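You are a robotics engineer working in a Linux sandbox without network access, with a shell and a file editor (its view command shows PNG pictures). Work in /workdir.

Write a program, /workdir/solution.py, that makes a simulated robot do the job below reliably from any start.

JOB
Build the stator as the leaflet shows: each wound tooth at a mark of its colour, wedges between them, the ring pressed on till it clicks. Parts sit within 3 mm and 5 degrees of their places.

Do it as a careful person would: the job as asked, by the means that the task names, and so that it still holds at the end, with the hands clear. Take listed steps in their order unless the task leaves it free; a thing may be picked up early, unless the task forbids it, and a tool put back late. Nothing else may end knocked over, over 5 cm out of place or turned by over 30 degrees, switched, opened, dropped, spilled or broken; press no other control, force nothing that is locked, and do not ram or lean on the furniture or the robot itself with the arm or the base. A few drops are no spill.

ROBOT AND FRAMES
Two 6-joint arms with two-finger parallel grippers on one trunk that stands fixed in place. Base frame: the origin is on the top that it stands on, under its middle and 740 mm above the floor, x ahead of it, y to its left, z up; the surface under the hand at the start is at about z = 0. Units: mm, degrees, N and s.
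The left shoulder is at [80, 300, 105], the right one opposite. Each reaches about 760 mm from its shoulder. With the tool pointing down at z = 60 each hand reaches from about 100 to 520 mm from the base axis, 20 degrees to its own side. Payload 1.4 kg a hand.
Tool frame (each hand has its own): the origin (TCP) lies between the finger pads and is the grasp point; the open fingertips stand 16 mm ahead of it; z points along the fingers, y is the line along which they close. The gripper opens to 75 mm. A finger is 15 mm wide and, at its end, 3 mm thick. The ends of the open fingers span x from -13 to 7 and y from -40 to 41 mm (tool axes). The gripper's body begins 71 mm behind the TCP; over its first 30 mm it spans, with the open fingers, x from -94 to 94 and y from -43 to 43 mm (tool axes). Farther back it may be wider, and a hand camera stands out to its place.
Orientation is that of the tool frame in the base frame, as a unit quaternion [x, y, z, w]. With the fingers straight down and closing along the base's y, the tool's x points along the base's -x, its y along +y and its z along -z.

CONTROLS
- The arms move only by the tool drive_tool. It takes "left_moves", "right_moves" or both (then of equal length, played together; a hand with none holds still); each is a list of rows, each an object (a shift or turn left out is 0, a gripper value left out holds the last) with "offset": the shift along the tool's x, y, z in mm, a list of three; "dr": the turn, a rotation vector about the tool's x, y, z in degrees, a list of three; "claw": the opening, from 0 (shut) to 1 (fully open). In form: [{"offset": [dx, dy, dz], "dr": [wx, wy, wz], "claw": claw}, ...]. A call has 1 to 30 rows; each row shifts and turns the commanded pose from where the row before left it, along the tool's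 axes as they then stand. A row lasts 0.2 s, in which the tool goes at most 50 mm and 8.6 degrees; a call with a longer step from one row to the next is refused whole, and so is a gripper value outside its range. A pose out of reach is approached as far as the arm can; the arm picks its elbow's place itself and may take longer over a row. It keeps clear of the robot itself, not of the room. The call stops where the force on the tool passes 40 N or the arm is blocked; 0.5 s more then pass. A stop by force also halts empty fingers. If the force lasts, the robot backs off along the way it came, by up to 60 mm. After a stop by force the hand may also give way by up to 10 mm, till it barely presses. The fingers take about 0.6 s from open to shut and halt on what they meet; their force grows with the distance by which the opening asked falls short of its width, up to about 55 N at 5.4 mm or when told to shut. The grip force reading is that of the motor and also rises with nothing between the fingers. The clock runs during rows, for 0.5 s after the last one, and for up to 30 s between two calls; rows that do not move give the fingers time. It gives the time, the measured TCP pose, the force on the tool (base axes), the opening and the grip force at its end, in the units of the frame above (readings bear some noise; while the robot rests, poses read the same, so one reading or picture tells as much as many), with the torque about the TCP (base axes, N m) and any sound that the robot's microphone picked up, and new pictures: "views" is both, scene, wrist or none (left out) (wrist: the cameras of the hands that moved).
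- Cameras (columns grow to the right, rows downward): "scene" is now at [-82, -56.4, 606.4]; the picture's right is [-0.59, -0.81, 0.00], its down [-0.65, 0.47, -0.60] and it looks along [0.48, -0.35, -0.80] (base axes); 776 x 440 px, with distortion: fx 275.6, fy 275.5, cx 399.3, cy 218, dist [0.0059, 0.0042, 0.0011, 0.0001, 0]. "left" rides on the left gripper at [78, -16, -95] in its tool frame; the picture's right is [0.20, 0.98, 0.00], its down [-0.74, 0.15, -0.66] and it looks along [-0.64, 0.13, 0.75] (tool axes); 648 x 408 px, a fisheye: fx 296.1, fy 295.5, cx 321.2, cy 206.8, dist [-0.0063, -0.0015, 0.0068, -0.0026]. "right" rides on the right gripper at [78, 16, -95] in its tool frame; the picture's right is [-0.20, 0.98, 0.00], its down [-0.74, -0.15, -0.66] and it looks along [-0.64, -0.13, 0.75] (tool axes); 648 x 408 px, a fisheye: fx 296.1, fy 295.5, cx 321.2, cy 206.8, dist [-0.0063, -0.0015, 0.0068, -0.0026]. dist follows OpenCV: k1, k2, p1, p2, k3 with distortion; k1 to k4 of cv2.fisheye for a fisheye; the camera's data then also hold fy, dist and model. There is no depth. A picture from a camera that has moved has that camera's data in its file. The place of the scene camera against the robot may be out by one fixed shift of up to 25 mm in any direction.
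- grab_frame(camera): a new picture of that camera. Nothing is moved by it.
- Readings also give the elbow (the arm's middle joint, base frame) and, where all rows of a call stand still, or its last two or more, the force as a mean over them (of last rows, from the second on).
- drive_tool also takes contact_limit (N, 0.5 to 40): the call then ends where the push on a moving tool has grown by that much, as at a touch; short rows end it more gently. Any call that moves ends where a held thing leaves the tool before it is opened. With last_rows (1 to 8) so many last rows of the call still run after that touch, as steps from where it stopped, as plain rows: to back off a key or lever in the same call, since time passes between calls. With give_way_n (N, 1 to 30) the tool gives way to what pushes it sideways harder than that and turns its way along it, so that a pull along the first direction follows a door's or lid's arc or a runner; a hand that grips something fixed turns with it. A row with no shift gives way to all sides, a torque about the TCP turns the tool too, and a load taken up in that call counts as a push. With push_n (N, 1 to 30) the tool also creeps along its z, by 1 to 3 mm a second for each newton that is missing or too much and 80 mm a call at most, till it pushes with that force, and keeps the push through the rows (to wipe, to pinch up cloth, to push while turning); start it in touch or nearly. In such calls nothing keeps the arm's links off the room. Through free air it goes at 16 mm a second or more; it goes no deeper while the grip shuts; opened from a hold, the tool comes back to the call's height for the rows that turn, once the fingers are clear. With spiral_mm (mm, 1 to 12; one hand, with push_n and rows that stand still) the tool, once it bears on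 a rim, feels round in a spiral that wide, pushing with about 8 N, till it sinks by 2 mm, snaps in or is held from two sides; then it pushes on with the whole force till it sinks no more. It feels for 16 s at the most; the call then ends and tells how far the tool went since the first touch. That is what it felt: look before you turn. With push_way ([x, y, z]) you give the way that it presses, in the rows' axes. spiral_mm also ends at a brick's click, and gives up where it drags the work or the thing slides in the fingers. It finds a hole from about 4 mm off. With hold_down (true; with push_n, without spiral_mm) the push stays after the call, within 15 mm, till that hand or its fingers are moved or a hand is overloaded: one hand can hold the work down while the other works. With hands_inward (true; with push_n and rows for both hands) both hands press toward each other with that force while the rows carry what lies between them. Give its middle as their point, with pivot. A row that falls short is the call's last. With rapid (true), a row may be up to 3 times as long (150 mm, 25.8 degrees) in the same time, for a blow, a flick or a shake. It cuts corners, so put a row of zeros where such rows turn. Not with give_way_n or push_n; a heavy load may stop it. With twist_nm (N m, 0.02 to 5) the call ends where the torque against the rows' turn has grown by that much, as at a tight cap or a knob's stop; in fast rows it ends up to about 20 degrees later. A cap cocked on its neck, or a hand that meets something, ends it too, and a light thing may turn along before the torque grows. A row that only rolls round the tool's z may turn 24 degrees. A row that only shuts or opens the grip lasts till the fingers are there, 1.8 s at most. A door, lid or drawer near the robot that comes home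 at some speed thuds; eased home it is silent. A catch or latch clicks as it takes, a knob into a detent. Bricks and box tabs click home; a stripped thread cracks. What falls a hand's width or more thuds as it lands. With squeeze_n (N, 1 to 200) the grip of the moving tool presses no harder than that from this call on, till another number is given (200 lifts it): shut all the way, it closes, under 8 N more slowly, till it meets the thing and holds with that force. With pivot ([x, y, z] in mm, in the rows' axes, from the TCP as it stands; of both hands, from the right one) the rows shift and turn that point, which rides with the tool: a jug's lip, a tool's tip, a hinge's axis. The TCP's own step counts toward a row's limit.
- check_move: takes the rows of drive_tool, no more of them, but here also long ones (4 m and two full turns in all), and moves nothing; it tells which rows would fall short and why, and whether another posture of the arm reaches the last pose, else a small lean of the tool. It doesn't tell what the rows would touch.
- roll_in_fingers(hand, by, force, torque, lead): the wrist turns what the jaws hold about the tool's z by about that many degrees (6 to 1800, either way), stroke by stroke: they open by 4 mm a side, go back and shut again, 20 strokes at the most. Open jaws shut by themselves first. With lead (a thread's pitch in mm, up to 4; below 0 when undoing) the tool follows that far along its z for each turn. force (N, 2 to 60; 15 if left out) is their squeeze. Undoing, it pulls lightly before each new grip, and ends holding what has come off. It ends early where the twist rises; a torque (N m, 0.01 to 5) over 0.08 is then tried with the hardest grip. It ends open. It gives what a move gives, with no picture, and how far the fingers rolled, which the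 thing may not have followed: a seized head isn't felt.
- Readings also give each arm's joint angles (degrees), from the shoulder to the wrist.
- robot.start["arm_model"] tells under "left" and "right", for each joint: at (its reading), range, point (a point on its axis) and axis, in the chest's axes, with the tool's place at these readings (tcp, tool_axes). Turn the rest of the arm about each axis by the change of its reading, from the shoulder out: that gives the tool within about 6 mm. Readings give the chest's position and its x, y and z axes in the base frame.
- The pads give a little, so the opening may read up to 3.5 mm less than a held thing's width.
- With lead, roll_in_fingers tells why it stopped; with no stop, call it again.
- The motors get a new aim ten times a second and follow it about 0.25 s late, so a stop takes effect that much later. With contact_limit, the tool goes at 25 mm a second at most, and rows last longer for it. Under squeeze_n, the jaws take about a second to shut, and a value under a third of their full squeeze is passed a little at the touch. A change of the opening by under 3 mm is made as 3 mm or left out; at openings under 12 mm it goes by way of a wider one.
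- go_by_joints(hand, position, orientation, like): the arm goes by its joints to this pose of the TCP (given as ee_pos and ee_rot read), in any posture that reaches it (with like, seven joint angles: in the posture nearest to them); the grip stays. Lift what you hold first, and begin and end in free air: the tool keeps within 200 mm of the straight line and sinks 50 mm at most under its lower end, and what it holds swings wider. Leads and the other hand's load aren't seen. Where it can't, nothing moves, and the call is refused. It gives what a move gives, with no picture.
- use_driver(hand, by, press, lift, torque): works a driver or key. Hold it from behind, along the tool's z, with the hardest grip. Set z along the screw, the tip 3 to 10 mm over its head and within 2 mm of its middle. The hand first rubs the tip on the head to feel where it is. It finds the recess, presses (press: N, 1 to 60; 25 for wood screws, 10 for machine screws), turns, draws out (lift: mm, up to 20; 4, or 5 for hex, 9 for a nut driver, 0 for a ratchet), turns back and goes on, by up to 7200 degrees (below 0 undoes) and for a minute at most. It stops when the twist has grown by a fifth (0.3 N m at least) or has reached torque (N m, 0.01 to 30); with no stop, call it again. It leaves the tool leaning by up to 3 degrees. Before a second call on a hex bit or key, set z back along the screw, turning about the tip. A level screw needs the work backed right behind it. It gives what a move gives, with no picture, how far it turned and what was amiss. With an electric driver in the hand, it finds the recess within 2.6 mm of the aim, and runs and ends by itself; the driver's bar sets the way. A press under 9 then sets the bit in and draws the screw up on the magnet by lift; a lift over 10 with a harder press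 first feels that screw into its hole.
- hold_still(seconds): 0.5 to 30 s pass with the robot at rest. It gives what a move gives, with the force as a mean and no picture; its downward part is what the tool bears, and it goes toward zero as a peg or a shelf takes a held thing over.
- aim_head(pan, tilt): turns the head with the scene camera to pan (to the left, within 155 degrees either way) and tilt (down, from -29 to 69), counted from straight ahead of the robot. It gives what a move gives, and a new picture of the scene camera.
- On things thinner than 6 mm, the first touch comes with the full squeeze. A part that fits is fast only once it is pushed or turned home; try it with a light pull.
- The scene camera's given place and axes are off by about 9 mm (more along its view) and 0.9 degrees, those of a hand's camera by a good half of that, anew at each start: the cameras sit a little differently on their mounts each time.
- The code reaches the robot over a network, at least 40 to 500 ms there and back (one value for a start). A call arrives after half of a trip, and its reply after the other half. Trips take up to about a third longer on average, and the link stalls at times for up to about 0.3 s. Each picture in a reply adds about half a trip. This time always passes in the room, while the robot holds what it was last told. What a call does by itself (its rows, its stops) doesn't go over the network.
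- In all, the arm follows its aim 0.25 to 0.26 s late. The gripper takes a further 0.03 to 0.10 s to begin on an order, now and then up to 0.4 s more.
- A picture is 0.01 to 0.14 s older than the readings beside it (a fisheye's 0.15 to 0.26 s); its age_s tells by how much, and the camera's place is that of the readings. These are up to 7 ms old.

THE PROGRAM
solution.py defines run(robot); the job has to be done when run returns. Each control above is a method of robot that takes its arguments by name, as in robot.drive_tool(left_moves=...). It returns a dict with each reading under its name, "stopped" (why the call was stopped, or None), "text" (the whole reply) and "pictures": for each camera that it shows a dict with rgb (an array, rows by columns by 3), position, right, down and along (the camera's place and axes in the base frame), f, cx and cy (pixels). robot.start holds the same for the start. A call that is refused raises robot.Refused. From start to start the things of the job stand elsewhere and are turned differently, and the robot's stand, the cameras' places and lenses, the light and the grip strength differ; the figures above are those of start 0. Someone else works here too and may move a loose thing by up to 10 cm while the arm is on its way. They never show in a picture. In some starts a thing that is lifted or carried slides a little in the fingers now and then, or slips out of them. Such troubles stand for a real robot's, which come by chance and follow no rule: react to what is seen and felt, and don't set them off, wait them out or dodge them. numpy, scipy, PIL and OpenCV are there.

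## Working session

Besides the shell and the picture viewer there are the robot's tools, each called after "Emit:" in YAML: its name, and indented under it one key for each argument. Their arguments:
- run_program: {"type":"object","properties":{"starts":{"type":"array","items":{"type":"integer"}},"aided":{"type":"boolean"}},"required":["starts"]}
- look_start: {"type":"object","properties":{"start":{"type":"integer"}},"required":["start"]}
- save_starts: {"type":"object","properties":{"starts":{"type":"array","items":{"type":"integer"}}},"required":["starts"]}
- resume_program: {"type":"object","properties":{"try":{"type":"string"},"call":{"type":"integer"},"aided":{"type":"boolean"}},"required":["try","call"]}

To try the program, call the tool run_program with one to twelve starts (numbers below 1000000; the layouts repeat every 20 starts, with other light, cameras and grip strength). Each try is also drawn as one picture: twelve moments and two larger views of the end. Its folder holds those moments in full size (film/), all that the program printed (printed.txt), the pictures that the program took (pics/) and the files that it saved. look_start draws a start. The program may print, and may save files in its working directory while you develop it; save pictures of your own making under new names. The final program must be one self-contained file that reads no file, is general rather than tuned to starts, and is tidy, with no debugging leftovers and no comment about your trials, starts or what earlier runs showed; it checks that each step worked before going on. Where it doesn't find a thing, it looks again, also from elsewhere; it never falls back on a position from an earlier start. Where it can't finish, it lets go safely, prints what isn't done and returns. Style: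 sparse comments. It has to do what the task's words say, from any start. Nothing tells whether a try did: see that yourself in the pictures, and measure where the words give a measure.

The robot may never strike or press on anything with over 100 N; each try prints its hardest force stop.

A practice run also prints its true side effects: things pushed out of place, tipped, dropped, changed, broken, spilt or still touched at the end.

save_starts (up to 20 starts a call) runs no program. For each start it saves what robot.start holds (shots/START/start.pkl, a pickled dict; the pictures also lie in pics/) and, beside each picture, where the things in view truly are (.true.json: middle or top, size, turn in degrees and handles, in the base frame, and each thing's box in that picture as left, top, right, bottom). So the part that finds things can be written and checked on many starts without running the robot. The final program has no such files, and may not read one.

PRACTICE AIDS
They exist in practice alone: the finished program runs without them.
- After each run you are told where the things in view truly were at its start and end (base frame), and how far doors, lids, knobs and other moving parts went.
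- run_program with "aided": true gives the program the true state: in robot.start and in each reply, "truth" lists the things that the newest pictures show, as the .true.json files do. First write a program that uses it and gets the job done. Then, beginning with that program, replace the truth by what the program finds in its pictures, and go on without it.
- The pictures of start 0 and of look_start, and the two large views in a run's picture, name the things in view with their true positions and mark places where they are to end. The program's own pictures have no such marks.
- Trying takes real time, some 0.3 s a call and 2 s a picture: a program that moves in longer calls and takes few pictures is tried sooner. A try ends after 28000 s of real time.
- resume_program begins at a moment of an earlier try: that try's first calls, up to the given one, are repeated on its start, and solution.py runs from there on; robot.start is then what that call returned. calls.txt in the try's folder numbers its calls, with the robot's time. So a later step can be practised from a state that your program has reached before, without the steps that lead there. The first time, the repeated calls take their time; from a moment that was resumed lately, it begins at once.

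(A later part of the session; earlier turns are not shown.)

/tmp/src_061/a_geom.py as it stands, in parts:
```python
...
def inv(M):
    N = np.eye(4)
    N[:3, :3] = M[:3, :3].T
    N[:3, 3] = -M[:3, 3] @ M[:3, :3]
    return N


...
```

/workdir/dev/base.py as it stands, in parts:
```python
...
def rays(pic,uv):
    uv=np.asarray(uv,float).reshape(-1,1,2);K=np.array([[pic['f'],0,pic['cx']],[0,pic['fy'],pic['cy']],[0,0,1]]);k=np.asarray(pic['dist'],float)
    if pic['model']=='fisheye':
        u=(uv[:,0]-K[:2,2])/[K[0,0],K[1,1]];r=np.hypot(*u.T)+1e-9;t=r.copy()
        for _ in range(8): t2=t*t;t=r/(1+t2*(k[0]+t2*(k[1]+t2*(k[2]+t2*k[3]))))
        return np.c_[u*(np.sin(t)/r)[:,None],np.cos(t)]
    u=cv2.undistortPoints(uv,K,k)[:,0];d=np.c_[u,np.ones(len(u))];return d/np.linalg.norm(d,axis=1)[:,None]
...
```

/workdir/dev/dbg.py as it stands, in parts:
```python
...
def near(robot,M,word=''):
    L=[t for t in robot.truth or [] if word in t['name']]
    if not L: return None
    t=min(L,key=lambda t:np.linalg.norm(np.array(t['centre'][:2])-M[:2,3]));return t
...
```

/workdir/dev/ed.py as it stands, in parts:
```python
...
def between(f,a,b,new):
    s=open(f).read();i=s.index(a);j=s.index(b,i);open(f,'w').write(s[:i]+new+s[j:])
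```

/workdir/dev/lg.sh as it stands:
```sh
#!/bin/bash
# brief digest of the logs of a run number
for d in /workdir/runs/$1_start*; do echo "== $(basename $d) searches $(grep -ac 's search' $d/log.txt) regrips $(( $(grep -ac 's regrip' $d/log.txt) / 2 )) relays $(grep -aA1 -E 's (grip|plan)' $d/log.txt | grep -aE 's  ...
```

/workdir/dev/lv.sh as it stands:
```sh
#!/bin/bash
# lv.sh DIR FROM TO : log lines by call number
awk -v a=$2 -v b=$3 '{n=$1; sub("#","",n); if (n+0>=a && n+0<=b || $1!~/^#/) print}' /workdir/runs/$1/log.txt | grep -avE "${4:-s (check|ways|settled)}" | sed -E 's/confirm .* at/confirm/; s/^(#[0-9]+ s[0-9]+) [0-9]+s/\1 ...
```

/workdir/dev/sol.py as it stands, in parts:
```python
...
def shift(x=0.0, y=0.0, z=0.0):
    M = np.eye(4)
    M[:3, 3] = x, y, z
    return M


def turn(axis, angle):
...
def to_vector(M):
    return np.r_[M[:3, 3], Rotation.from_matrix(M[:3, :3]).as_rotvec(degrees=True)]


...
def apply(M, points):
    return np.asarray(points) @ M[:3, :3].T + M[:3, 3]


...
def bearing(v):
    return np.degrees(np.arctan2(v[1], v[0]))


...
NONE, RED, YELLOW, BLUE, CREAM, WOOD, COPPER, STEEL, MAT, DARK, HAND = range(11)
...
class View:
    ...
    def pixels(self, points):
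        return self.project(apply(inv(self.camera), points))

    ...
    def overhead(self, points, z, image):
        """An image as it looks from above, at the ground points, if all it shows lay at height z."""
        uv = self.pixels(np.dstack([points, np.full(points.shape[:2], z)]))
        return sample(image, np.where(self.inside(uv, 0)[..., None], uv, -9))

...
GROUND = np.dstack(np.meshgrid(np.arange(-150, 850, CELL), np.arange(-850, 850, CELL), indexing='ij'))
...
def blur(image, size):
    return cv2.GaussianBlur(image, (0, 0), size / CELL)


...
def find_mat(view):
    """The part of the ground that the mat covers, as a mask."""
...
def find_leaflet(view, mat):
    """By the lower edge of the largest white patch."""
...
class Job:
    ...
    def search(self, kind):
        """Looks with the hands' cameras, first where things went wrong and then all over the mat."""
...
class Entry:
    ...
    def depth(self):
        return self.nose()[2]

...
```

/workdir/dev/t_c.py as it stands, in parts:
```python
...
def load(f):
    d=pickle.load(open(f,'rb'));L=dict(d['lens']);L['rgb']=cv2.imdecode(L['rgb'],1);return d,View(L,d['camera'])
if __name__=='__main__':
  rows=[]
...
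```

```bash
cd /workdir; for n in 345 357; do echo == $n; tail -5 runs/062_start$n/log.txt | cut -c1-200; tail -5 runs/062_start$n/printed.txt; tail -2 runs/062_start$n/calls.txt; ls -la --time-style=full-iso runs/062_start$n | sort -k7 | tail -4; done; bash dev/lg.sh 062 170 8
```

```text
== 345
#640 s90 1245s sight 0.55 dhold [0.5 0.7 0.8 0.3 0.3 0.5] H 0.95 dH [-2.5 -0.6 0.0]
#646 s90 1252s settled 5 [-1.0 1.5 -0.3] [5.3 1.6 0.3]
#647 s90 1253s down depth -0.0 of 3.4 nose [-1.1 -0.5] rot [-0.4 -0.2 -0.1] F [2.0 0.3 2.0]
   #648 the right tool went since the first touch: [0.2, -0.6, 0.0]
#648 s90 1275s down depth 4.0 of 3.4 nose [-1.0 2.2] rot [-1.7 -2.1 0.9] F [-0.6 0.9 8.3]
669 903.5 s drive_tool
670 903.6 s grab_frame
-rw-r--r--   1 agent agent   27624 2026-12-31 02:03:40.019134216 +0000 log.txt
drwxr-xr-x   2 agent agent   12288 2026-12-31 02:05:46.943767171 +0000 pics
drwxr-xr-x   2 agent agent    4096 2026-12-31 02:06:09.320925855 +0000 film
drwxr-xr-x   4 agent agent    4096 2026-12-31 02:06:15.416926078 +0000 .
== 357
#749 s87 1549s settled 0 [-0.5 -0.2 1.3] [2.0 2.6 0.1]
#750 s88 1552s sight 0.64 dhold [0.0 0.0 -0.1 0.1 0.0 -0.8] H 0.80 dH [1.6 3.4 2.9]
#752 s89 1558s sight 0.63 dhold [0.1 0.1 -0.1 0.1 -0.0 0.4] H 0.88 dH [0.6 3.0 2.5]
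#758 s89 1565s settled 5 [-0.5 1.0 -3.8] [1.5 1.0 -1.0]
#759 s89 1566s down depth 3.1 of 6.9 nose [-0.3 -1.6] rot [-0.1 -0.2 -0.4] F [2.7 3.9 0.4]
771 1047.0 s drive_tool
772 1047.0 s grab_frame
-rw-r--r--   1 agent agent   35127 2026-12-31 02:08:40.816931392 +0000 log.txt
drwxr-xr-x   2 agent agent   12288 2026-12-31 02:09:34.161027978 +0000 pics
drwxr-xr-x   2 agent agent    4096 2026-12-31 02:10:02.108934364 +0000 film
drwxr-xr-x   4 agent agent    4096 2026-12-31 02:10:06.816934536 +0000 .
== 062_start340 searches 0 regrips 6 relays 1 press 12
#673 s89 end filled [3, 3, 3, 9, 1] clicked True t 998  tooth min [-0.7 -0.7 0.0 -2.3 0.0] max [0.3 0.7 0.0 0.7 0.0] wedge min [-1.4 -1.1 0.0 -1.3 0.0] max [1.3 0.8 0.0 0
== 062_start342 searches 2 regrips 1 relays 1 press 8
   #36 stopped in row 5 (left hand): the held thing left the tool; the commanded pose is now the measured one
#37 s3 trouble the red tooth has slipped out @[413.3 370.9 150.9]
#624 s89 end filled [3, 3, 3, 9, 1] clicked True t 1224  tooth min [-0.2 -0.3 0.0 -1.0 0.0] max [0.1 0.3 0.0 0.0 0.0] wedge min [0.1 -0.4 0.0 -2.0 0.0] max [1.6 0.5 0.0 0
== 062_start343 searches 0 regrips 4 relays 2 press 8
   #20 right hand out of reach, approached as far as the arm can: row 5 (row 5: joint 4 at its end (1 is at the shoulder); short by 3.0 mm and 4.0 degrees)
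   #187 the right tool went since the first touch: [3.2, -0.8, -18.0] | stopped in row 3 (right hand): it sank and bears again, or is held from two sides; the commanded p
#725 s92 end filled [3, 3, 3, 9, 1] clicked True t 1012 teeth in 8
== 062_start344 searches 0 regrips 5 relays 1 press 4
   #54 the left tool went since the first touch: [0.4, 0.1, 0.0]
#655 s88 trouble the wedge does not go in @[293.8 13.9 153.1]
#893 s114 end filled [3, 3, 3, 9, 1] clicked True t 1176  tooth min [-0.1 -0.8 0.0 0.2 0.0] max [0.3 1.0 0.0 3.2 0.0] wedge min [-1.4 -1.0 0.0 0.2 0.0] max [0.7 1.1 0.0 2
== 062_start345 searches 0 regrips 7 relays 0 
   #648 the right tool went since the first touch: [0.2, -0.6, 0.0]
== 062_start349 searches 0 regrips 10 relays 2 press 8
#218 s11 trouble the red tooth was not gripped @[140.4 327.6 53.0]
   #260 heard: thud
#261 s20 trouble the yellow tooth has turned in the fingers @[269.7 422.3 145.6]
   #263 stopped in row 1 (left hand): the held thing left the tool; the commanded pose is now the measured one
#264 s21 trouble cannot put down @[269.7 420.7 146.6]
   #316 the left tool went since the first touch: [-1.6, -0.2, -17.1] | stopped in row 3 (left hand): it sank and bears again, or is held from two sides; the commanded po
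   #621 left hand out of reach, approached as far as the arm can: row 1 (row 1: joint 4 at its end (1 is at the shoulder); short by 8.0 mm and 3.0 degrees)
#982 s100 end filled [3, 3, 3, 9, 1] clicked True t 1364  tooth min [-0.6 -0.6 0.0 -0.9 0.0] max [0.4 0.8 0.0 2.1 0.0] wedge min [-1.6 -0.2 0.0 -0.9 0.0] max [1.3 0.6 0.0
== 062_start350 searches 0 regrips 0 relays 0 press 4
   #199 the left tool went since the first touch: [0.6, 0.5, -0.2]
   #212 the left tool went since the first touch: [0.4, -1.7, -15.7] | stopped in row 3 (left hand): it sank and bears again, or is held from two sides; the commanded pos
   #260 the left tool went since the first touch: [-0.5, -0.6, 0.0]
   #526 the left tool went since the first touch: [0.1, -0.3, -0.1]
#584 s87 end filled [3, 3, 3, 9, 1] clicked True t 899  tooth min [-0.8 -0.4 0.0 -1.1 0.0] max [0.2 0.4 0.0 0.9 0.0] wedge min [-1.1 -0.5 0.0 -1.1 0.0] max [0.6 1.0 0.0 -
== 062_start356 searches 0 regrips 7 relays 2 press 8
   #109 the left tool went since the first touch: [-0.2, -0.4, 0.2]
   #301 the left tool went since the first touch: [0.6, -0.1, -0.2]
   #315 the left tool went since the first touch: [0.5, -0.1, 0.0]
#881 s106 end filled [3, 3, 3, 9, 1] clicked True t 1452  tooth min [-0.8 -1.0 0.0 -1.0 0.0] max [0.2 0.8 0.0 0.0 0.0] wedge min [-1.9 -0.3 0.0 -1.0 0.0] max [1.6 0.8 0.0
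== 062_start357 searches 0 regrips 8 relays 1 
   #79 left hand out of reach, approached as far as the arm can: row 8 (row 8: joint 4 at its end (1 is at the shoulder); short by 7.0 mm and 1.0 degrees)
   #247 the left tool went since the first touch: [3.9, -1.9, -19.6] | stopped in row 3 (left hand): it sank and bears again, or is held from two sides; the commanded pos
== 062_start358 searches 232 regrips 0 relays 3 #975 hardest
   #37 stopped in row 1 (right hand): the held thing left the tool; the commanded pose is now the measured one
#38 s3 trouble the red tooth has slipped out @[239.3 -115.7 151.0]
   #73 stopped in row 5 (right hand): the held thing left the tool; the commanded pose is now the measured one
#74 s11 trouble the red tooth has slipped out @[381.6 95.7 151.6]
   #92 heard: thud | stopped in row 22 (left hand): the held thing left the tool; the commanded pose is now the measured one
#93 s19 trouble the red tooth has slipped out @[252.9 461.1 292.5]
   #96 stopped in row 12 (left hand): the force on the tool passed its limit at 52 N (the readings are from after the stop); the commanded pose is now the measured one
   #97 stopped in row 4 (left hand): the force on the tool passed its limit at 48 N (the readings are from after the stop); the commanded pose is now the measured one
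== 062_start369 searches 0 regrips 6 relays 2 press 8
#840 s93 end filled [3, 3, 3, 9, 1] clicked True t 1390  tooth min [-0.2 -0.7 0.0 -3.3 0.0] max [0.2 0.6 0.0 -0.3 0.0] wedge min [-1.3 -0.2 0.0 -0.3 0.0] max [1.8 0.4 0.0
== 062_start389 searches 0 regrips 9 relays 2 press 8
#946 s17 trouble the red tooth cannot be made out @[184.9 331.1 103.8]
   #1627 left hand out of reach, approached as far as the arm can: row 1 (row 1: joint 4 at its end (1 is at the shoulder); short by 10.0 mm and 1.0 degrees)
#1782 s90 pushed 7.96 [0.5 -0.1 7.3] [0.5 -0.2 1.5]
#1783 s90 pushed 7.96 [1.5 -1.5 10.6] [0.0 0.1 10.5]
#1784 s90 pushed 7.96 [0.6 -0.7 6.8] [0.0 0.9 -0.8]
#2036 s105 end filled [3, 3, 3, 9, 1] clicked True t 1356  tooth min [-1.0 -0.6 0.0 0.2 0.0] max [0.3 0.7 0.0 4.2 0.0] wedge min [-0.7 -1.0 0.0 0.2 0.0] max [0.2 1.0 0.0 
```

View /workdir/runs/062_start358/film.png

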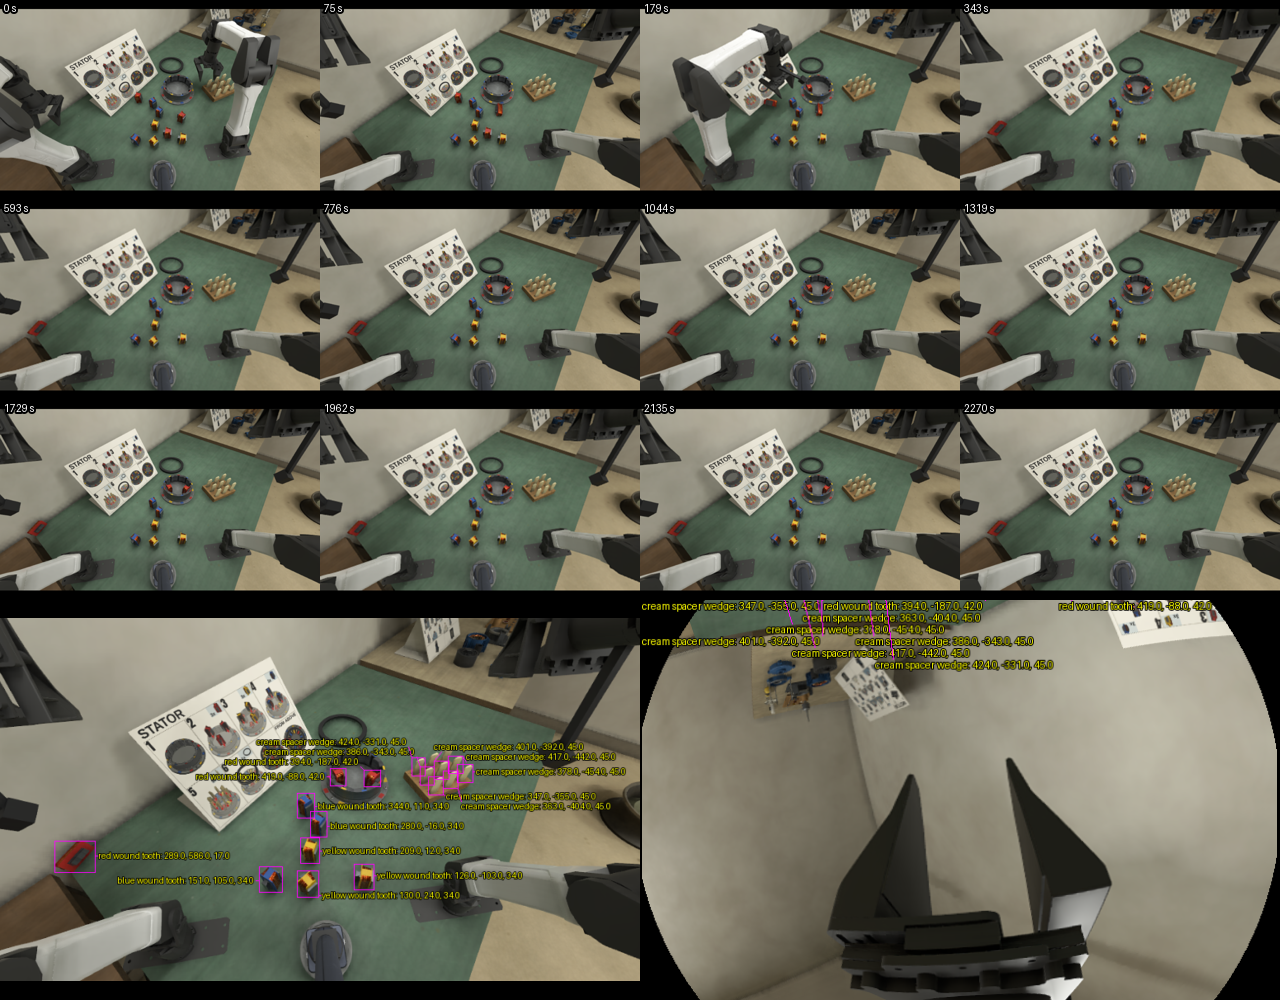

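```bash
cd /workdir; free -m; nproc; cat /sys/fs/cgroup/memory.max /sys/fs/cgroup/memory.events /sys/fs/cgroup/memory.peak 2>/dev/null; dmesg 2>/dev/null | tail -5; tail -14 runs/062_start357/calls.txt | tr '\n' ';'; ls -la --time-style=full-iso runs/062_start357/pics | tail -4;  ls -la --time-style=full-iso runs/062_start345/pics | tail -4; cat runs/062_start345/printed.txt | tail -3; ulimit -a | grep -iE "mem|cpu"
```

```text
               total        used        free      shared  buff/cache   available
Mem:            3984         416        3104          13         751        3567
Swap:              0           0           0
2
759 1016.5 s drive_tool;760 1017.4 s drive_tool;761 1018.4 s drive_tool;762 1023.0 s drive_tool;763 1023.1 s grab_frame;764 1027.0 s drive_tool;765 1027.1 s grab_frame;766 1033.0 s drive_tool;767 1036.2 s drive_tool;768 1036.3 s grab_frame;769 1040.4 s drive_tool;770 1040.4 s grab_frame;771 1047.0 s drive_tool;772 1047.0 s grab_frame;-rw-r--r-- 1 agent agent    270 1970-01-01 00:00:00.000000000 +0000 825_left.json
-rw-r--r-- 1 agent agent 462198 1970-01-01 00:00:00.000000000 +0000 825_left.png
-rw-r--r-- 1 agent agent    277 1970-01-01 00:00:00.000000000 +0000 827_left.json
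-rw-r--r-- 1 agent agent 458076 1970-01-01 00:00:00.000000000 +0000 827_left.png
-rw-r--r-- 1 agent agent    273 1970-01-01 00:00:00.000000000 +0000 720_right.json
-rw-r--r-- 1 agent agent 391716 1970-01-01 00:00:00.000000000 +0000 720_right.png
-rw-r--r-- 1 agent agent    273 1970-01-01 00:00:00.000000000 +0000 723_right.json
-rw-r--r-- 1 agent agent 419198 1970-01-01 00:00:00.000000000 +0000 723_right.png
max locked memory           (kbytes, -l) 8192
max memory size             (kbytes, -m) unlimited
cpu time                   (seconds, -t) unlimited
virtual memory              (kbytes, -v) unlimited
```

```bash
cd /workdir; bash dev/lv.sh 062_start358 60 215 "s (check|ways|settled|search)" 190 | sed 's/; the commanded pose is now the measured one//; s/(the readings are from after the stop)//' | head -70
```

```text
#61 s8 sight 0.86 dhold [0.0 -0.1 0.2 -0.2 0.1 0.2] H 0.96 dH [1.4 0.9 0.3]
#63 s8 down depth 18.2 of 17.2 nose [-1.3 -0.9] rot [-0.1 -0.0 0.1] F [-0.7 -0.9 -2.2]
#66 s9 confirm [-0.1 -0.1 -0.0 -0.6 -0.0 -1.3] TRUE r nan z 42.0 dyaw -2 tilt 0
#66 s9 plan red tooth [384.0 94.7] right w38 cost 5.2 roll 108 tilt 10 -> seat 120
#68 s10 inspect 0.55 [383.4 99.2 36.4] yaw 74 tilt 1 up [0.0 -0.0] moved 5
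#68 s10 cap 364 trust 0 facing 0.96 tilt 1 -> 1 TRUE 0
#68 s10 plan red tooth [383.4 99.2] right w38 cost 4.3 roll 106 tilt 11 -> seat 120
#72 s10 grip w 38.1 off [-1.8 1.1 3.5]
   #73 stopped in row 5 (right hand): the held thing left the tool
#74 s11 trouble the red tooth has slipped out @[381.6 95.7 151.6]
#76 s12 survey yel[206.4 12.8] rin[686.1 -136.0] yel[128.3 23.2] red[368.3 137.9]L red[289.4 -119.0]L yel[127.5 -103.4] blu[145.5 104.6] blu[278.0 -12.2] blu[339.6 15.0] rack [410.0 -386.1]
#76 s12 plan red tooth [368.3 137.9] left w35 cost 6.0 roll 81 tilt 42 -> table
#78 s13 inspect 0.43 [364.4 148.6 14.7] yaw -25 tilt 91 up [-0.8 -0.7] moved 13 TRUE [376.0 136.0 19.0] 90
#78 s14 cap 55 trust 0 facing -0.40 tilt 91 -> 91 TRUE 90
#80 s15 cap 228 trust 55 facing -0.63 tilt 91 -> 91 TRUE 90
#80 s15 plan red tooth [366.9 147.0] left w35 cost 6.0 roll 86 tilt 41 -> table
#82 s16 inspect 0.43 [365.0 150.2 15.0] yaw -25 tilt 91 up [-0.8 -0.7] moved 4 TRUE [376.0 136.0 19.0] 90
#82 s17 cap 152 trust 100 facing -0.39 tilt 91 -> 91 TRUE 90
#82 s17 plan red tooth [365.0 150.2] left w35 cost 6.0 roll 86 tilt 41 -> table
#84 s18 closer 0.44 0.87 [-2.4 -0.2 0.5 1.4]
#88 s18 grip w 32.4 off [2.2 3.1 0.2]
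#90 s18 detour 
#91 s18 stand [221.0 482.0] 90.00 0.00
#91 s18 detour 
   #92 heard: thud | stopped in row 22 (left hand): the held thing left the tool
#93 s19 trouble the red tooth has slipped out @[252.9 461.1 292.5]
#95 s20 survey red[267.2 581.3]L yel[206.5 12.7] yel[128.5 23.1] rin[686.0 -136.0] red[289.3 -119.0]L yel[127.6 -103.6] blu[145.9 104.0] blu[278.1 -12.3] blu[340.2 15.2] rack [410.0 -386.1]
#95 s20 plan red tooth [267.2 581.3] left w38 cost 0.0 roll -53 tilt 40 -> table
   #96 stopped in row 12 (left hand): the force on the tool passed its limit at 52 N 
   #97 stopped in row 4 (left hand): the force on the tool passed its limit at 48 N 
#98 s21 trouble the way is blocked @[312.4 508.7 275.2]
#100 s22 survey red[266.6 581.5]L yel[206.2 12.9] rin[686.0 -135.9] yel[128.2 23.3] yel[127.3 -103.5] red[289.4 -119.0]L blu[145.4 104.5] blu[277.9 -12.1] blu[339.7 15.2] rack [410.0 -386.1]
#103 s22 plan red tooth [289.4 -119.0] right w38 cost 0.0 roll -40 tilt 9 -> table
#105 s23 inspect 0.54 [292.3 -120.3 15.1] yaw 79 tilt 91 up [0.2 1.0] moved 4 TRUE [292.0 -125.0 17.0] 90
#105 s24 cap 78 trust 0 facing -0.47 tilt 91 -> 91 TRUE 90
#105 s24 plan red tooth [292.3 -120.3] right w38 cost 0.0 roll -39 tilt 10 -> table
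#107 s25 closer 0.55 0.82 [-0.3 0.1 0.7 1.5]
#109 s25 grip w 38.1 off [-0.0 -1.1 -0.6]
#112 s25 stand [262.5 -394.3] 90.00 9.00
#119 s25 plan red tooth [246.0 -424.0] right w38 cost 0.0 roll -40 tilt 41 -> table
#121 s26 inspect 0.55 [246.3 -417.6 15.0] yaw -28 tilt 88 up [0.2 1.0] moved 7 TRUE [248.0 -422.0 17.0] 90
#121 s27 cap 160 trust 78 facing 0.39 tilt 88 -> 88 TRUE 90
#122 s27 plan red tooth [246.3 -417.6] right w38 cost 0.0 roll -41 tilt 39 -> table
#124 s28 closer 0.54 0.82 [1.0 -0.1 -1.6 0.7]
#126 s28 grip w 38.3 off [-0.8 0.2 0.4]
#130 s28 stand [273.0 -241.0] 0.00 50.00
#137 s28 plan red tooth [273.3 -240.5] right w38 cost 0.0 roll -38 tilt 0 -> seat 120
#139 s29 inspect 0.50 [279.9 -240.9 31.3] yaw 60 tilt 1 up [-0.0 0.0] moved 7
#139 s29 cap 407 trust 100 facing 0.89 tilt 1 -> 1 TRUE 0
#140 s29 plan red tooth [279.9 -240.9] right w38 cost 0.0 roll -38 tilt 1 -> seat 120
#143 s29 grip w 38.1 off [-0.3 0.2 0.7]
#146 s30 sight 0.83 dhold [0.8 1.0 0.5 -0.4 -0.7 -0.4] H 0.95 dH [-0.5 2.9 -0.5]
#151 s31 sight 0.75 dhold [-0.2 -0.7 0.1 -0.3 0.0 -0.3] H 0.94 dH [-0.3 2.3 -0.5]
#155 s31 down depth 20.1 of 18.6 nose [0.5 -0.4] rot [-0.1 -0.1 -0.0] F [0.7 0.4 -1.2]
#158 s32 confirm [-0.6 -0.0 -0.9 -0.5 0.2 -3.0] TRUE r nan z 42.0 dyaw -4 tilt 0
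#158 s32 plan red tooth [266.6 581.5] left w38 cost 0.0 roll -53 tilt 39 -> table
   #160 stopped in row 12 (left hand): the force on the tool passed its limit at 95 N 
   #161 stopped in row 4 (left hand): the force on the tool passed its limit at 52 N 
#162 s33 trouble the way is blocked @[306.2 513.7 276.0]
#164 s34 survey red[267.6 582.4]L yel[206.4 12.8] rin[686.0 -136.0] yel[128.4 23.3] yel[127.5 -103.5] blu[145.4 104.5] blu[278.0 -12.1] blu[339.9 15.2] rack [410.0 -386.1]
   #166 the left forearm leant on something, up to 56 N | stopped in row 20 (left hand): the arm was blocked
   #167 the left forearm leant on something, up to 36 N | hardest press of base, trunk or arm so far: 34 N | stopped in row 4 (left hand): the arm was blocked (forearm on something outside);
#168 s35 trouble the way is blocked @[273.6 584.9 244.8]
   #169 hardest press of base, trunk or arm so far: 34 N
#170 s36 survey red[267.7 582.2]L yel[206.5 12.7] rin[686.0 -136.0] yel[128.5 23.2] yel[127.6 -103.7] blu[145.5 104.3] blu[278.0 -12.2] blu[339.6 15.0] rack [410.0 -386.1]
   #171 hardest press of base, trunk or arm so far: 34 N | stopped in row 14 (left hand): the force on the tool passed its limit at 58 N ; the commanded
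   #172 hardest press of base, trunk or arm so far: 34 N | stopped in row 3 (left hand): the force on the tool passed its limit at 48 N ; the commanded 
   #173 hardest press of base, trunk or arm so far: 34 N | stopped in row 4 (left hand): the force on the tool passed its limit at 40 N ; the commanded 
   #174 hardest press of base, trunk or arm so far: 34 N | stopped in row 3 (left hand): the force on the tool passed its limit at 46 N ; the commanded 
   #175 hardest press of base, trunk or arm so far: 34 N | stopped in row 3 (left hand): the force on the tool passed its limit at 45 N ; the commanded 
```

```bash
cd /workdir/dev; python - <<'E'
from ed import *
between(B,"        i = np.flatnonzero(c @ c - np.maximum","    return depth, material\n",'''        near = np.flatnonzero(c @ c - np.maximum(rays @ c, 0) ** 2 < shape.radius ** 2)
        batch = 100000 // len(shape.planes)
        for i in (near[k:k + batch] for k in range(0, len(near), batch)):
            slope = np.float32(rays[i] @ M[:3, :3]) @ shape.planes[:, :3].T
            slope[slope == 0] = 1e-9
            t = -(shape.planes[:, :3] @ np.float32(inv(M)[:3, 3]) + shape.planes[:, 3]) / slope
            enter = np.maximum.reduceat(np.where(slope < 0, t, 0), shape.first, 1)
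            enter[enter >= np.minimum.reduceat(np.where(slope > 0, t, np.inf), shape.first, 1)] = np.inf
            nearer = enter.min(1) < depth[i]
            depth[i[nearer]], material[i[nearer]] = enter.min(1)[nearer], shape.materials[enter.argmin(1)[nearer]]
''')
E
cd ..; python dev/build.py dbg; cd dev; sed -i 's/^tracemalloc.start()/import time;T=time.time()/; s/tracemalloc.get_traced_memory()\[1\]>>20);tracemalloc.reset_peak()/round(time.time()-T,2))/' t_mem.py; OMP_NUM_THREADS=1 python t_mem.py; sed -n 1,14p ../src/e_find.py; grep -n "^GROUND\|^CELL\|^POSTS\|^POLE\|^FEET\|^BASE" -A1 ../src/*.py; grep -n "def arm_clear" -A10 ../src/f_plan.py;  grep -n "def crowding" -A10 ../src/f_plan.py; grep -n "def bulk" -A7 ../src/a_geom.py
```

```text
libs now 89 peak 89 traced peak 0.49
sol now 107 peak 107 traced peak 0.83
views now 256 peak 256 traced peak 1.29
wound now 258 peak 258 traced peak 3.63
multi now 258 peak 258 traced peak 5.07
likeliest now 258 peak 258 traced peak 6.57
mat now 139 peak 258 traced peak 6.71
housing now 141 peak 258 traced peak 7.09
leaflet now 140 peak 258 traced peak 7.13
rack now 142 peak 258 traced peak 7.66
loose now 143 peak 258 traced peak 14.26


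# ---------------------------------------------------------------- finding things

CELL = 3.0
GROUND = np.dstack(np.meshgrid(np.arange(-150, 850, CELL), np.arange(-850, 850, CELL), indexing='ij'))


def fan(point, spans):
    """Rays through a square grid round a point in the camera's frame."""
    right = unit(np.cross([0, 1, 0], point))
    return unit(point + spans[None, :, None] * right + spans[:, None, None] * np.cross(unit(point), right))


../src/a_geom.py:86:BASE = {'left': np.array([60.0, 300, 105]), 'right': np.array([60.0, -300, 105])}
../src/a_geom.py-87-LOWEST = np.array([-145, -85, 32, -85, -85, -116.0])
--
../src/e_find.py:5:CELL = 3.0
../src/e_find.py:6:GROUND = np.dstack(np.meshgrid(np.arange(-150, 850, CELL), np.arange(-850, 850, CELL), indexing='ij'))
../src/e_find.py-7-
--
../src/f_plan.py:6:POLE = np.array([-10.0, 0])
../src/f_plan.py:7:POSTS = np.array([POLE, BASE['left'][:2], BASE['right'][:2]])
../src/f_plan.py:8:FEET = [(Shape([(arc(radius, range(0, 360, 30), (0, height)), NONE)]), shift(*spot))
../src/f_plan.py-9-        for spot, radius, height in zip([POLE, *POSTS], (62, 42, 44, 44), (50, 110, 60, 60))]
38:def arm_clear(arm, q, obstacles):
39-    balls = bulk(arm.hand, q + arm.offsets)[:9]
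40-    lowest = balls[:, 2].min()
41-    return lowest > 50 and room(balls, [each for each in obstacles if lowest < CLEAR + 35 or each[0] is LEAFLET], 50) > 45
42-
43-
44-def crowding(arm, M):
45-    """How far the gripper reaches into the space round the arm's base or the camera's pole."""
46-    base, pole = distance_matrix([arm.base[:2], POLE], apply(M, hand_points(50))[:, :2]).min(1)
47-    return max(0, 62 - base, 25 - pole)
48-
44:def crowding(arm, M):
45-    """How far the gripper reaches into the space round the arm's base or the camera's pole."""
46-    base, pole = distance_matrix([arm.base[:2], POLE], apply(M, hand_points(50))[:, :2]).min(1)
47-    return max(0, 62 - base, 25 - pole)
48-
49-
50-def strain(q):
51-    return max(0, abs(q[5]) - 104) / 2 + max(0, abs(q[5]) - 112) * 2 + max(0, 50 - q[2]) / 5
52-
53-
54-def end_on(part, tool):
103:def bulk(hand, q):
104-    """The middles of balls, 50 mm in radius, that cover the arm from the elbow on."""
105-    middles = ([(0, 0, 0), (50, 0, 50), (115, 0, 60), (180, 0, 60), (245, 0, 60)], [(0, 0, 0), (45, 0, 0), (90, 0, 0)],
106-               [(-44, 0, -130), (-60, 0, -86), (0, 0, -86), (70, 0, -100)])
107-    return np.vstack([apply(M, points) for M, points in zip(links(hand, q), middles)])
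108-
109-
110-def inverse(hand, M):
```

```bash
cd /workdir/dev; cat > t_wall.py <<'E'
from t_c import *
F={}
for f in sorted(glob.glob('/workdir/runs/0[56]*_start*/v00[01]_survey.pkl')):
    n=int(re.search(r'start(\d+)',f)[1])
    if '061_' not in f: F.setdefault(n%20,[]).append(f)
if __name__=='__main__':
  print({k:len(v) for k,v in sorted(F.items())})
  L=[]
  for k in range(20):
    if k not in F: continue
    d,v=load(F[k][-1]);im=np.ascontiguousarray(np.uint8(v.rgb)[:,:,::-1]);mat=find_mat(v);M=find_leaflet(v,mat)
    cs=cv2.findContours(np.uint8(mat),cv2.RETR_EXTERNAL,cv2.CHAIN_APPROX_NONE)[0][0][:,0];P=GROUND[cs[:,1],cs[:,0]]
    for u in v.pixels(np.c_[P,np.zeros(len(P))])[::3]: cv2.circle(im,tuple(np.int32(u)),1,(0,0,255),-1)
    if M is not None:
        for x in(0,150,300):
            for u in v.pixels(apply(M,np.c_[np.full(60,x),np.linspace(-700,700,60),np.zeros(60)])): cv2.circle(im,tuple(np.int32(np.clip(u,-9999,9999))),2,(255,0,0),-1)
        G=apply(inv(M),np.c_[GROUND[v.overhead(GROUND,0,v.maps[MAT])>.5],np.zeros((v.overhead(GROUND,0,v.maps[MAT])>.5).sum())])
        print(k,to_vector(M)[[0,1,5]].round(),'mat beyond leaflet',np.percentile(G[:,0],99.8).round())
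    cv2.putText(im,str(k),(8,40),0,1.4,(0,255,255),3);L.append(cv2.resize(im,(388,220),interpolation=cv2.INTER_AREA))
  L+=[L[0]*0]*(-len(L)%4);cv2.imwrite('/tmp/a.png',np.vstack([np.hstack(L[i:i+4]) for i in range(0,len(L),4)]))
E
OMP_NUM_THREADS=1 python t_wall.py
```

```text
{0: 5, 1: 5, 2: 6, 3: 5, 4: 5, 5: 8, 6: 5, 7: 3, 8: 4, 9: 11, 10: 6, 11: 3, 12: 7, 13: 3, 14: 4, 15: 4, 16: 5, 17: 6, 18: 5, 19: 2}
0 [483. -43.   2.] mat beyond leaflet 304.0
1 [482. 276.  -1.] mat beyond leaflet 308.0
2 [573. 406.   1.] mat beyond leaflet 200.0
3 [508. -52.  -9.] mat beyond leaflet 380.0
4 [470. 110.  -0.] mat beyond leaflet 304.0
5 [372. 116.  39.] mat beyond leaflet 283.0
6 [520. 124.   3.] mat beyond leaflet 258.0
7 [494. 306.   4.] mat beyond leaflet 313.0
8 [514. 434.  -6.] mat beyond leaflet 339.0
9 [543. 281.   8.] mat beyond leaflet 300.0
10 [560. 278.   8.] mat beyond leaflet 275.0
11 [538. 126.  16.] mat beyond leaflet 376.0
12 [648. 246.  96.] mat beyond leaflet 641.0
13 [548. 191.  13.] mat beyond leaflet 321.0
14 [492.  41.  35.] mat beyond leaflet 206.0
15 [456. 426.   0.] mat beyond leaflet 324.0
16 [572.  71.  -6.] mat beyond leaflet 271.0
17 [496. 120.  -4.] mat beyond leaflet 300.0
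18 [459. 108.  48.] mat beyond leaflet 229.0
19 [542. 156.  -1.] mat beyond leaflet 261.0
```

View /tmp/a.png

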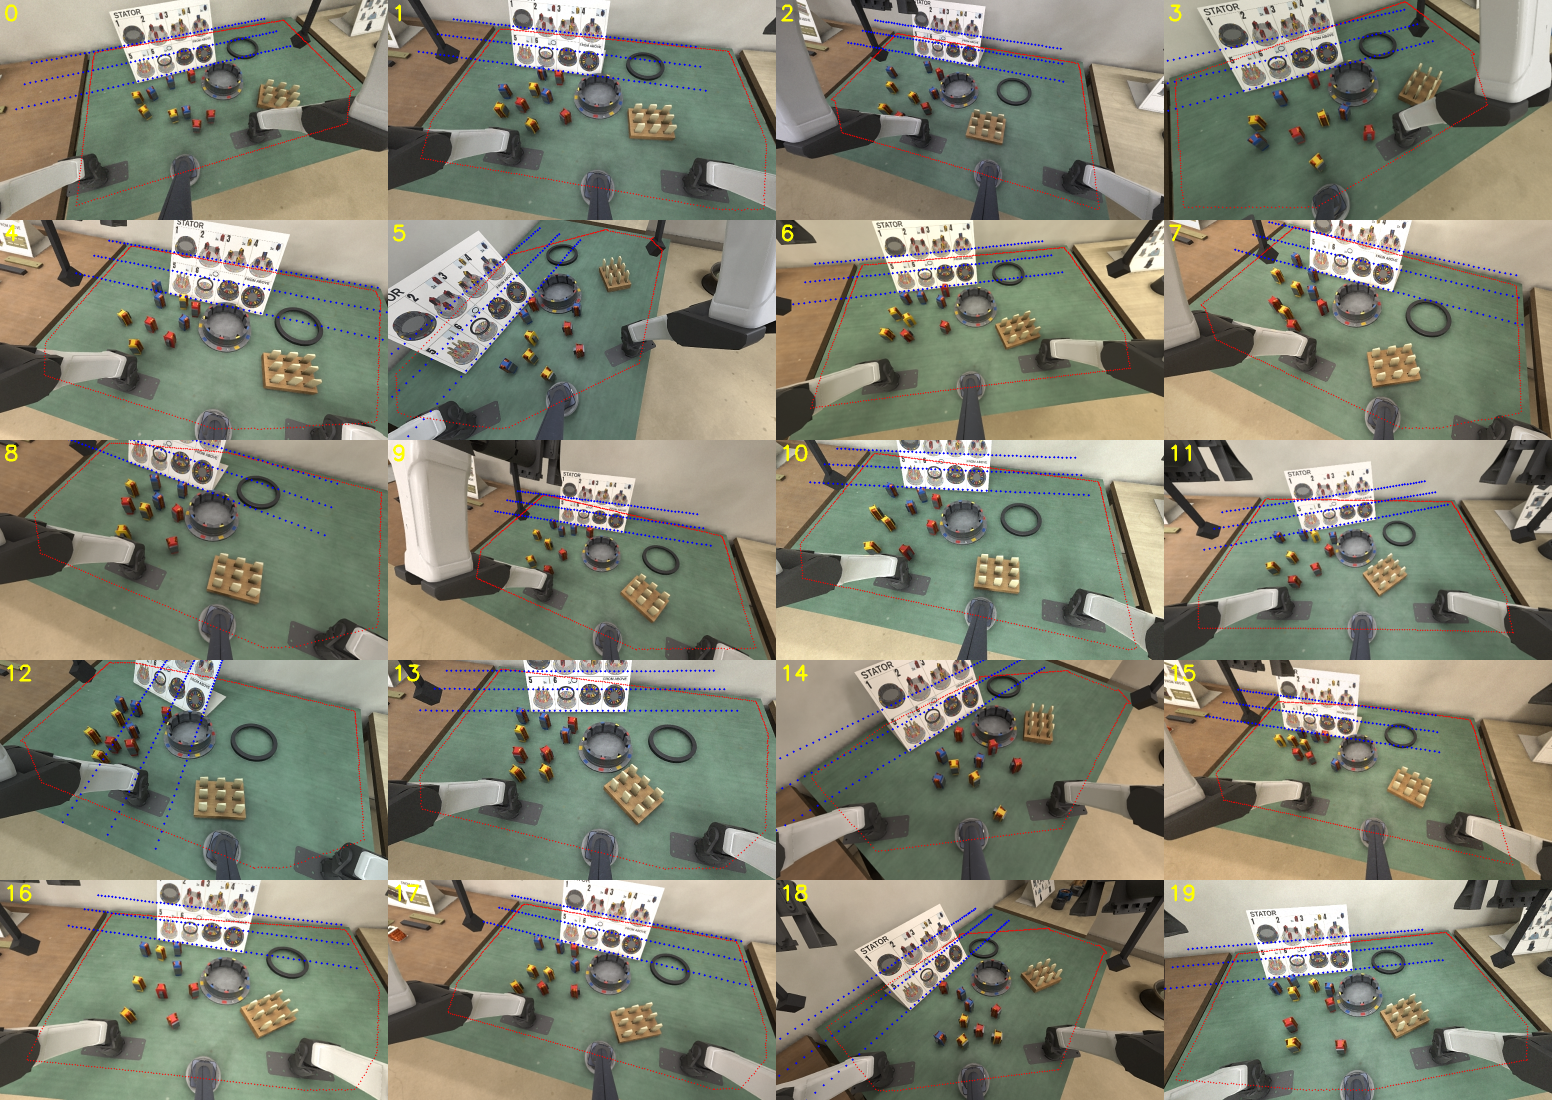

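```bash
cd /workdir/dev; cat > t_wall2.py <<'E'
from t_wall import *
def side(points, headings):
    found = []
    for heading in headings:
        out, along = (points @ turn('z', heading)[:2, :2]).T
        near = along[(out > out.max() - 10) & (points[:, 0] < 815)]
        if len(near): found.append((np.ptp(near), turn('z', heading) @ shift(out.max(), (near.min() + near.max()) / 2)))
    return max(found, key=lambda each: each[0])
def leaf(view,mat,wall):
    value = view.rgb.max(2)
    paper = view.maps[STEEL] * (value > 1.25 * np.median(value[view.maps[MAT] > 0.5]))
    seen = np.uint8(blur(view.overhead(GROUND, 0, paper), 6) * mat * (GROUND[..., 0] > 150) > 0.5)
    _, labels, sizes, _ = cv2.connectedComponentsWithStats(seen)
    patch = GROUND[labels == 1 + sizes[1:, cv2.CC_STAT_AREA].argmax()]
    n,M=side(patch,bearing(wall[:,0])+np.arange(155,206))
    return n,M@turn('z',180)
for k in range(20):
    o=[]
    for f in F[k][:7]:
        d,v=load(f);mat=find_mat(v);L=find_leaflet(v,mat);n,W=side(GROUND[mat],range(-70,71));m,N=leaf(v,mat,W)
        e=to_vector(inv(N)@L)[[0,1,5]] if L is not None else np.full(3,999)
        o.append('%.0f@%.0f/%.0f L%.0f%s'%(W[:2,3]@W[:2,0],bearing(W[:,0]),n,m,'' if (np.abs(e)<(8,25,3)).all() else str(e.round().astype(int).tolist())+str(to_vector(N)[[0,1,5]].round().astype(int).tolist())))
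    print(k,' | '.join(o))
E
OMP_NUM_THREADS=1 python t_wall2.py;  bash /workdir/dev/lv.sh 062_start358 171 330 "s (check|ways|settled|search|survey)|#[0-9]+ hardest press of base, trunk or arm so far: [0-9]+ N$" 190 | sed 's/; the commanded.*//; s/(the readings are.*//; s/hardest press of base, trunk or arm so far: ... N..//' | cut -c1-130 | head -24
```

```text
0 761@1/1206 L400 | 759@0/1203 L397[8, 47, -3][475, -62, 4] | 757@1/1221 L416[11, 1, 0][471, -65, 5] | 751@2/856 L407[7, 30, -2][470, -66, 6] | 762@0/1203 L406
1 758@-1/1176 L384 | 758@-1/1227 L379 | 759@0/1248 L378 | 759@0/1251 L375 | 756@0/1242 L372
2 766@1/1233 L414 | 765@0/1227 L426 | 762@0/1230 L426 | 765@0/1221 L426 | 765@0/1227 L426 | 765@1/1230 L417
3 747@1/1197 L388 | 750@0/1194 L383 | 741@0/990 L376 | 757@-1/1122 L389 | 751@1/1203 L385
4 774@-1/1266 L426 | 762@0/1251 L423 | 753@0/1239 L423 | 763@1/1248 L420 | 752@-1/1239 L420
5 608@44/435 L424 | 608@44/471 L424 | 604@45/507 L419 | 606@44/475 L421 | 590@46/450 L418 | 595@47/354 L422 | 585@47/492 L417
6 768@0/1254 L423 | 759@1/1239 L417 | 758@-1/1230 L426 | 768@0/1248 L423 | 761@1/1239 L420
7 771@1/1233 L379 | 767@-1/1230 L390 | 768@0/1221 L385
8 778@1/1119 L415 | 762@0/1170 L416 | 774@0/1248 L410 | 770@-2/694 L419
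9 752@1/1233 L416 | 750@0/1233 L420 | 745@-1/1218 L420 | 756@1/1236 L416 | 750@0/1242 L421 | 755@1/1236 L416 | 758@1/1242 L419[8, 0, 0][526, 286, 9]
10 753@0/1224 L420 | 776@1/1227 L420[8, -3, 1][554, 281, 7] | 771@-1/1251 L419 | 765@0/1245 L423 | 761@-1/1242 L422 | 768@0/1248 L420
11 767@-1/1176 L404 | 787@-1/1272 L404 | 773@-1/1248 L407[9, -3, 1][529, 127, 15]
12 781@-1/1227 L348 | 766@-2/1237 L345[160, -185, 113][549, 470, -17] | 777@0/1233 L341 | 767@-2/1237 L348[162, -188, 114][552, 476, -18] | 777@-1/1233 L349 | 774@0/1218 L339 | 772@-1/735 L351[161, -190, 113][549, 476, -17]
13 766@-2/1171 L420 | 767@1/1218 L420 | 780@1/1257 L421
14 611@43/388 L421 | 614@43/382 L419 | 624@42/382 L419 | 606@45/380 L427
15 762@1/738 L360 | 753@0/738 L381 | 763@1/744 L366 | 762@0/738 L381
16 769@1/1245 L419 | 771@0/1245 L423 | 765@0/1239 L419 | 771@0/1242 L423 | 771@-1/1242 L426
17 765@3/1241 L414 | 756@0/1224 L414 | 750@-1/1227 L421 | 753@-1/1245 L424[8, 0, 0][485, 124, -3] | 774@0/1236 L420 | 762@-2/1201 L424[9, 0, 0][488, 121, -4]
18 606@44/598 L425 | 601@44/437 L423 | 606@43/567 L427 | 608@44/429 L425 | 592@46/530 L421
19 766@1/1236 L417[9, -6, 2][531, 163, -2] | 771@0/1245 L423
   #171 hardest press of base, trunk or arm so far: 34 N | stopped in row 14 (left hand): the force on the tool passed its limit a
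   #172 hardest press of base, trunk or arm so far: 34 N | stopped in row 3 (left hand): the force on the tool passed its limit at
   #173 hardest press of base, trunk or arm so far: 34 N | stopped in row 4 (left hand): the force on the tool passed its limit at
   #174 hardest press of base, trunk or arm so far: 34 N | stopped in row 3 (left hand): the force on the tool passed its limit at
   #175 hardest press of base, trunk or arm so far: 34 N | stopped in row 3 (left hand): the force on the tool passed its limit at
   #176 hardest press of base, trunk or arm so far: 34 N | stopped in row 3 (left hand): the force on the tool passed its limit at
   #177 the left forearm leant on something, up to 45 N | hardest press of base, trunk or arm so far: 45 N | stopped in row 7 (lef
   #178 the left forearm leant on something, up to 45 N | hardest press of base, trunk or arm so far: 45 N | stopped in row 5 (lef
   #179 the left forearm leant on something, up to 41 N | hardest press of base, trunk or arm so far: 45 N | stopped in row 7 (lef
   #180 the left forearm leant on something, up to 45 N | hardest press of base, trunk or arm so far: 45 N | stopped in row 4 (lef
   #181 the left forearm leant on something, up to 45 N | hardest press of base, trunk or arm so far: 45 N | stopped in row 3 (lef
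   #182 the left forearm leant on something, up to 42 N | hardest press of base, trunk or arm so far: 45 N | stopped in row 3 (lef
#221 s52 plan red tooth [267.7 582.2] left w38 cost 0.0 roll -53 tilt 41 -> table
   #223 hardest press of base, trunk or arm so far: 45 N | stopped in row 13 (left hand): the force on the tool passed its limit a
   #224 hardest press of base, trunk or arm so far: 45 N | stopped in row 3 (left hand): the force on the tool passed its limit at
#225 s53 trouble the way is blocked @[301.6 517.1 274.9]
   #228 hardest press of base, trunk or arm so far: 45 N | stopped in row 12 (left hand): the force on the tool passed its limit a
   #229 the left forearm leant on something, up to 6 N | hardest press of base, trunk or arm so far: 45 N
   #231 the left forearm leant on something, up to 41 N | hardest press of base, trunk or arm so far: 45 N | stopped in row 2 (lef
   #232 the left forearm leant on something, up to 47 N | hardest press of base, trunk or arm so far: 47 N | stopped in row 3 (lef
   #233 the left forearm leant on something, up to 47 N | hardest press of base, trunk or arm so far: 47 N | stopped in row 2 (lef
   #234 the left forearm leant on something, up to 45 N | hardest press of base, trunk or arm so far: 47 N | stopped in row 2 (lef
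   #235 the left forearm leant on something, up to 39 N | hardest press of base, trunk or arm so far: 47 N | stopped in row 14 (le
   #236 the left forearm leant on something, up to 42 N | hardest press of base, trunk or arm so far: 47 N | stopped in row 5 (lef
```

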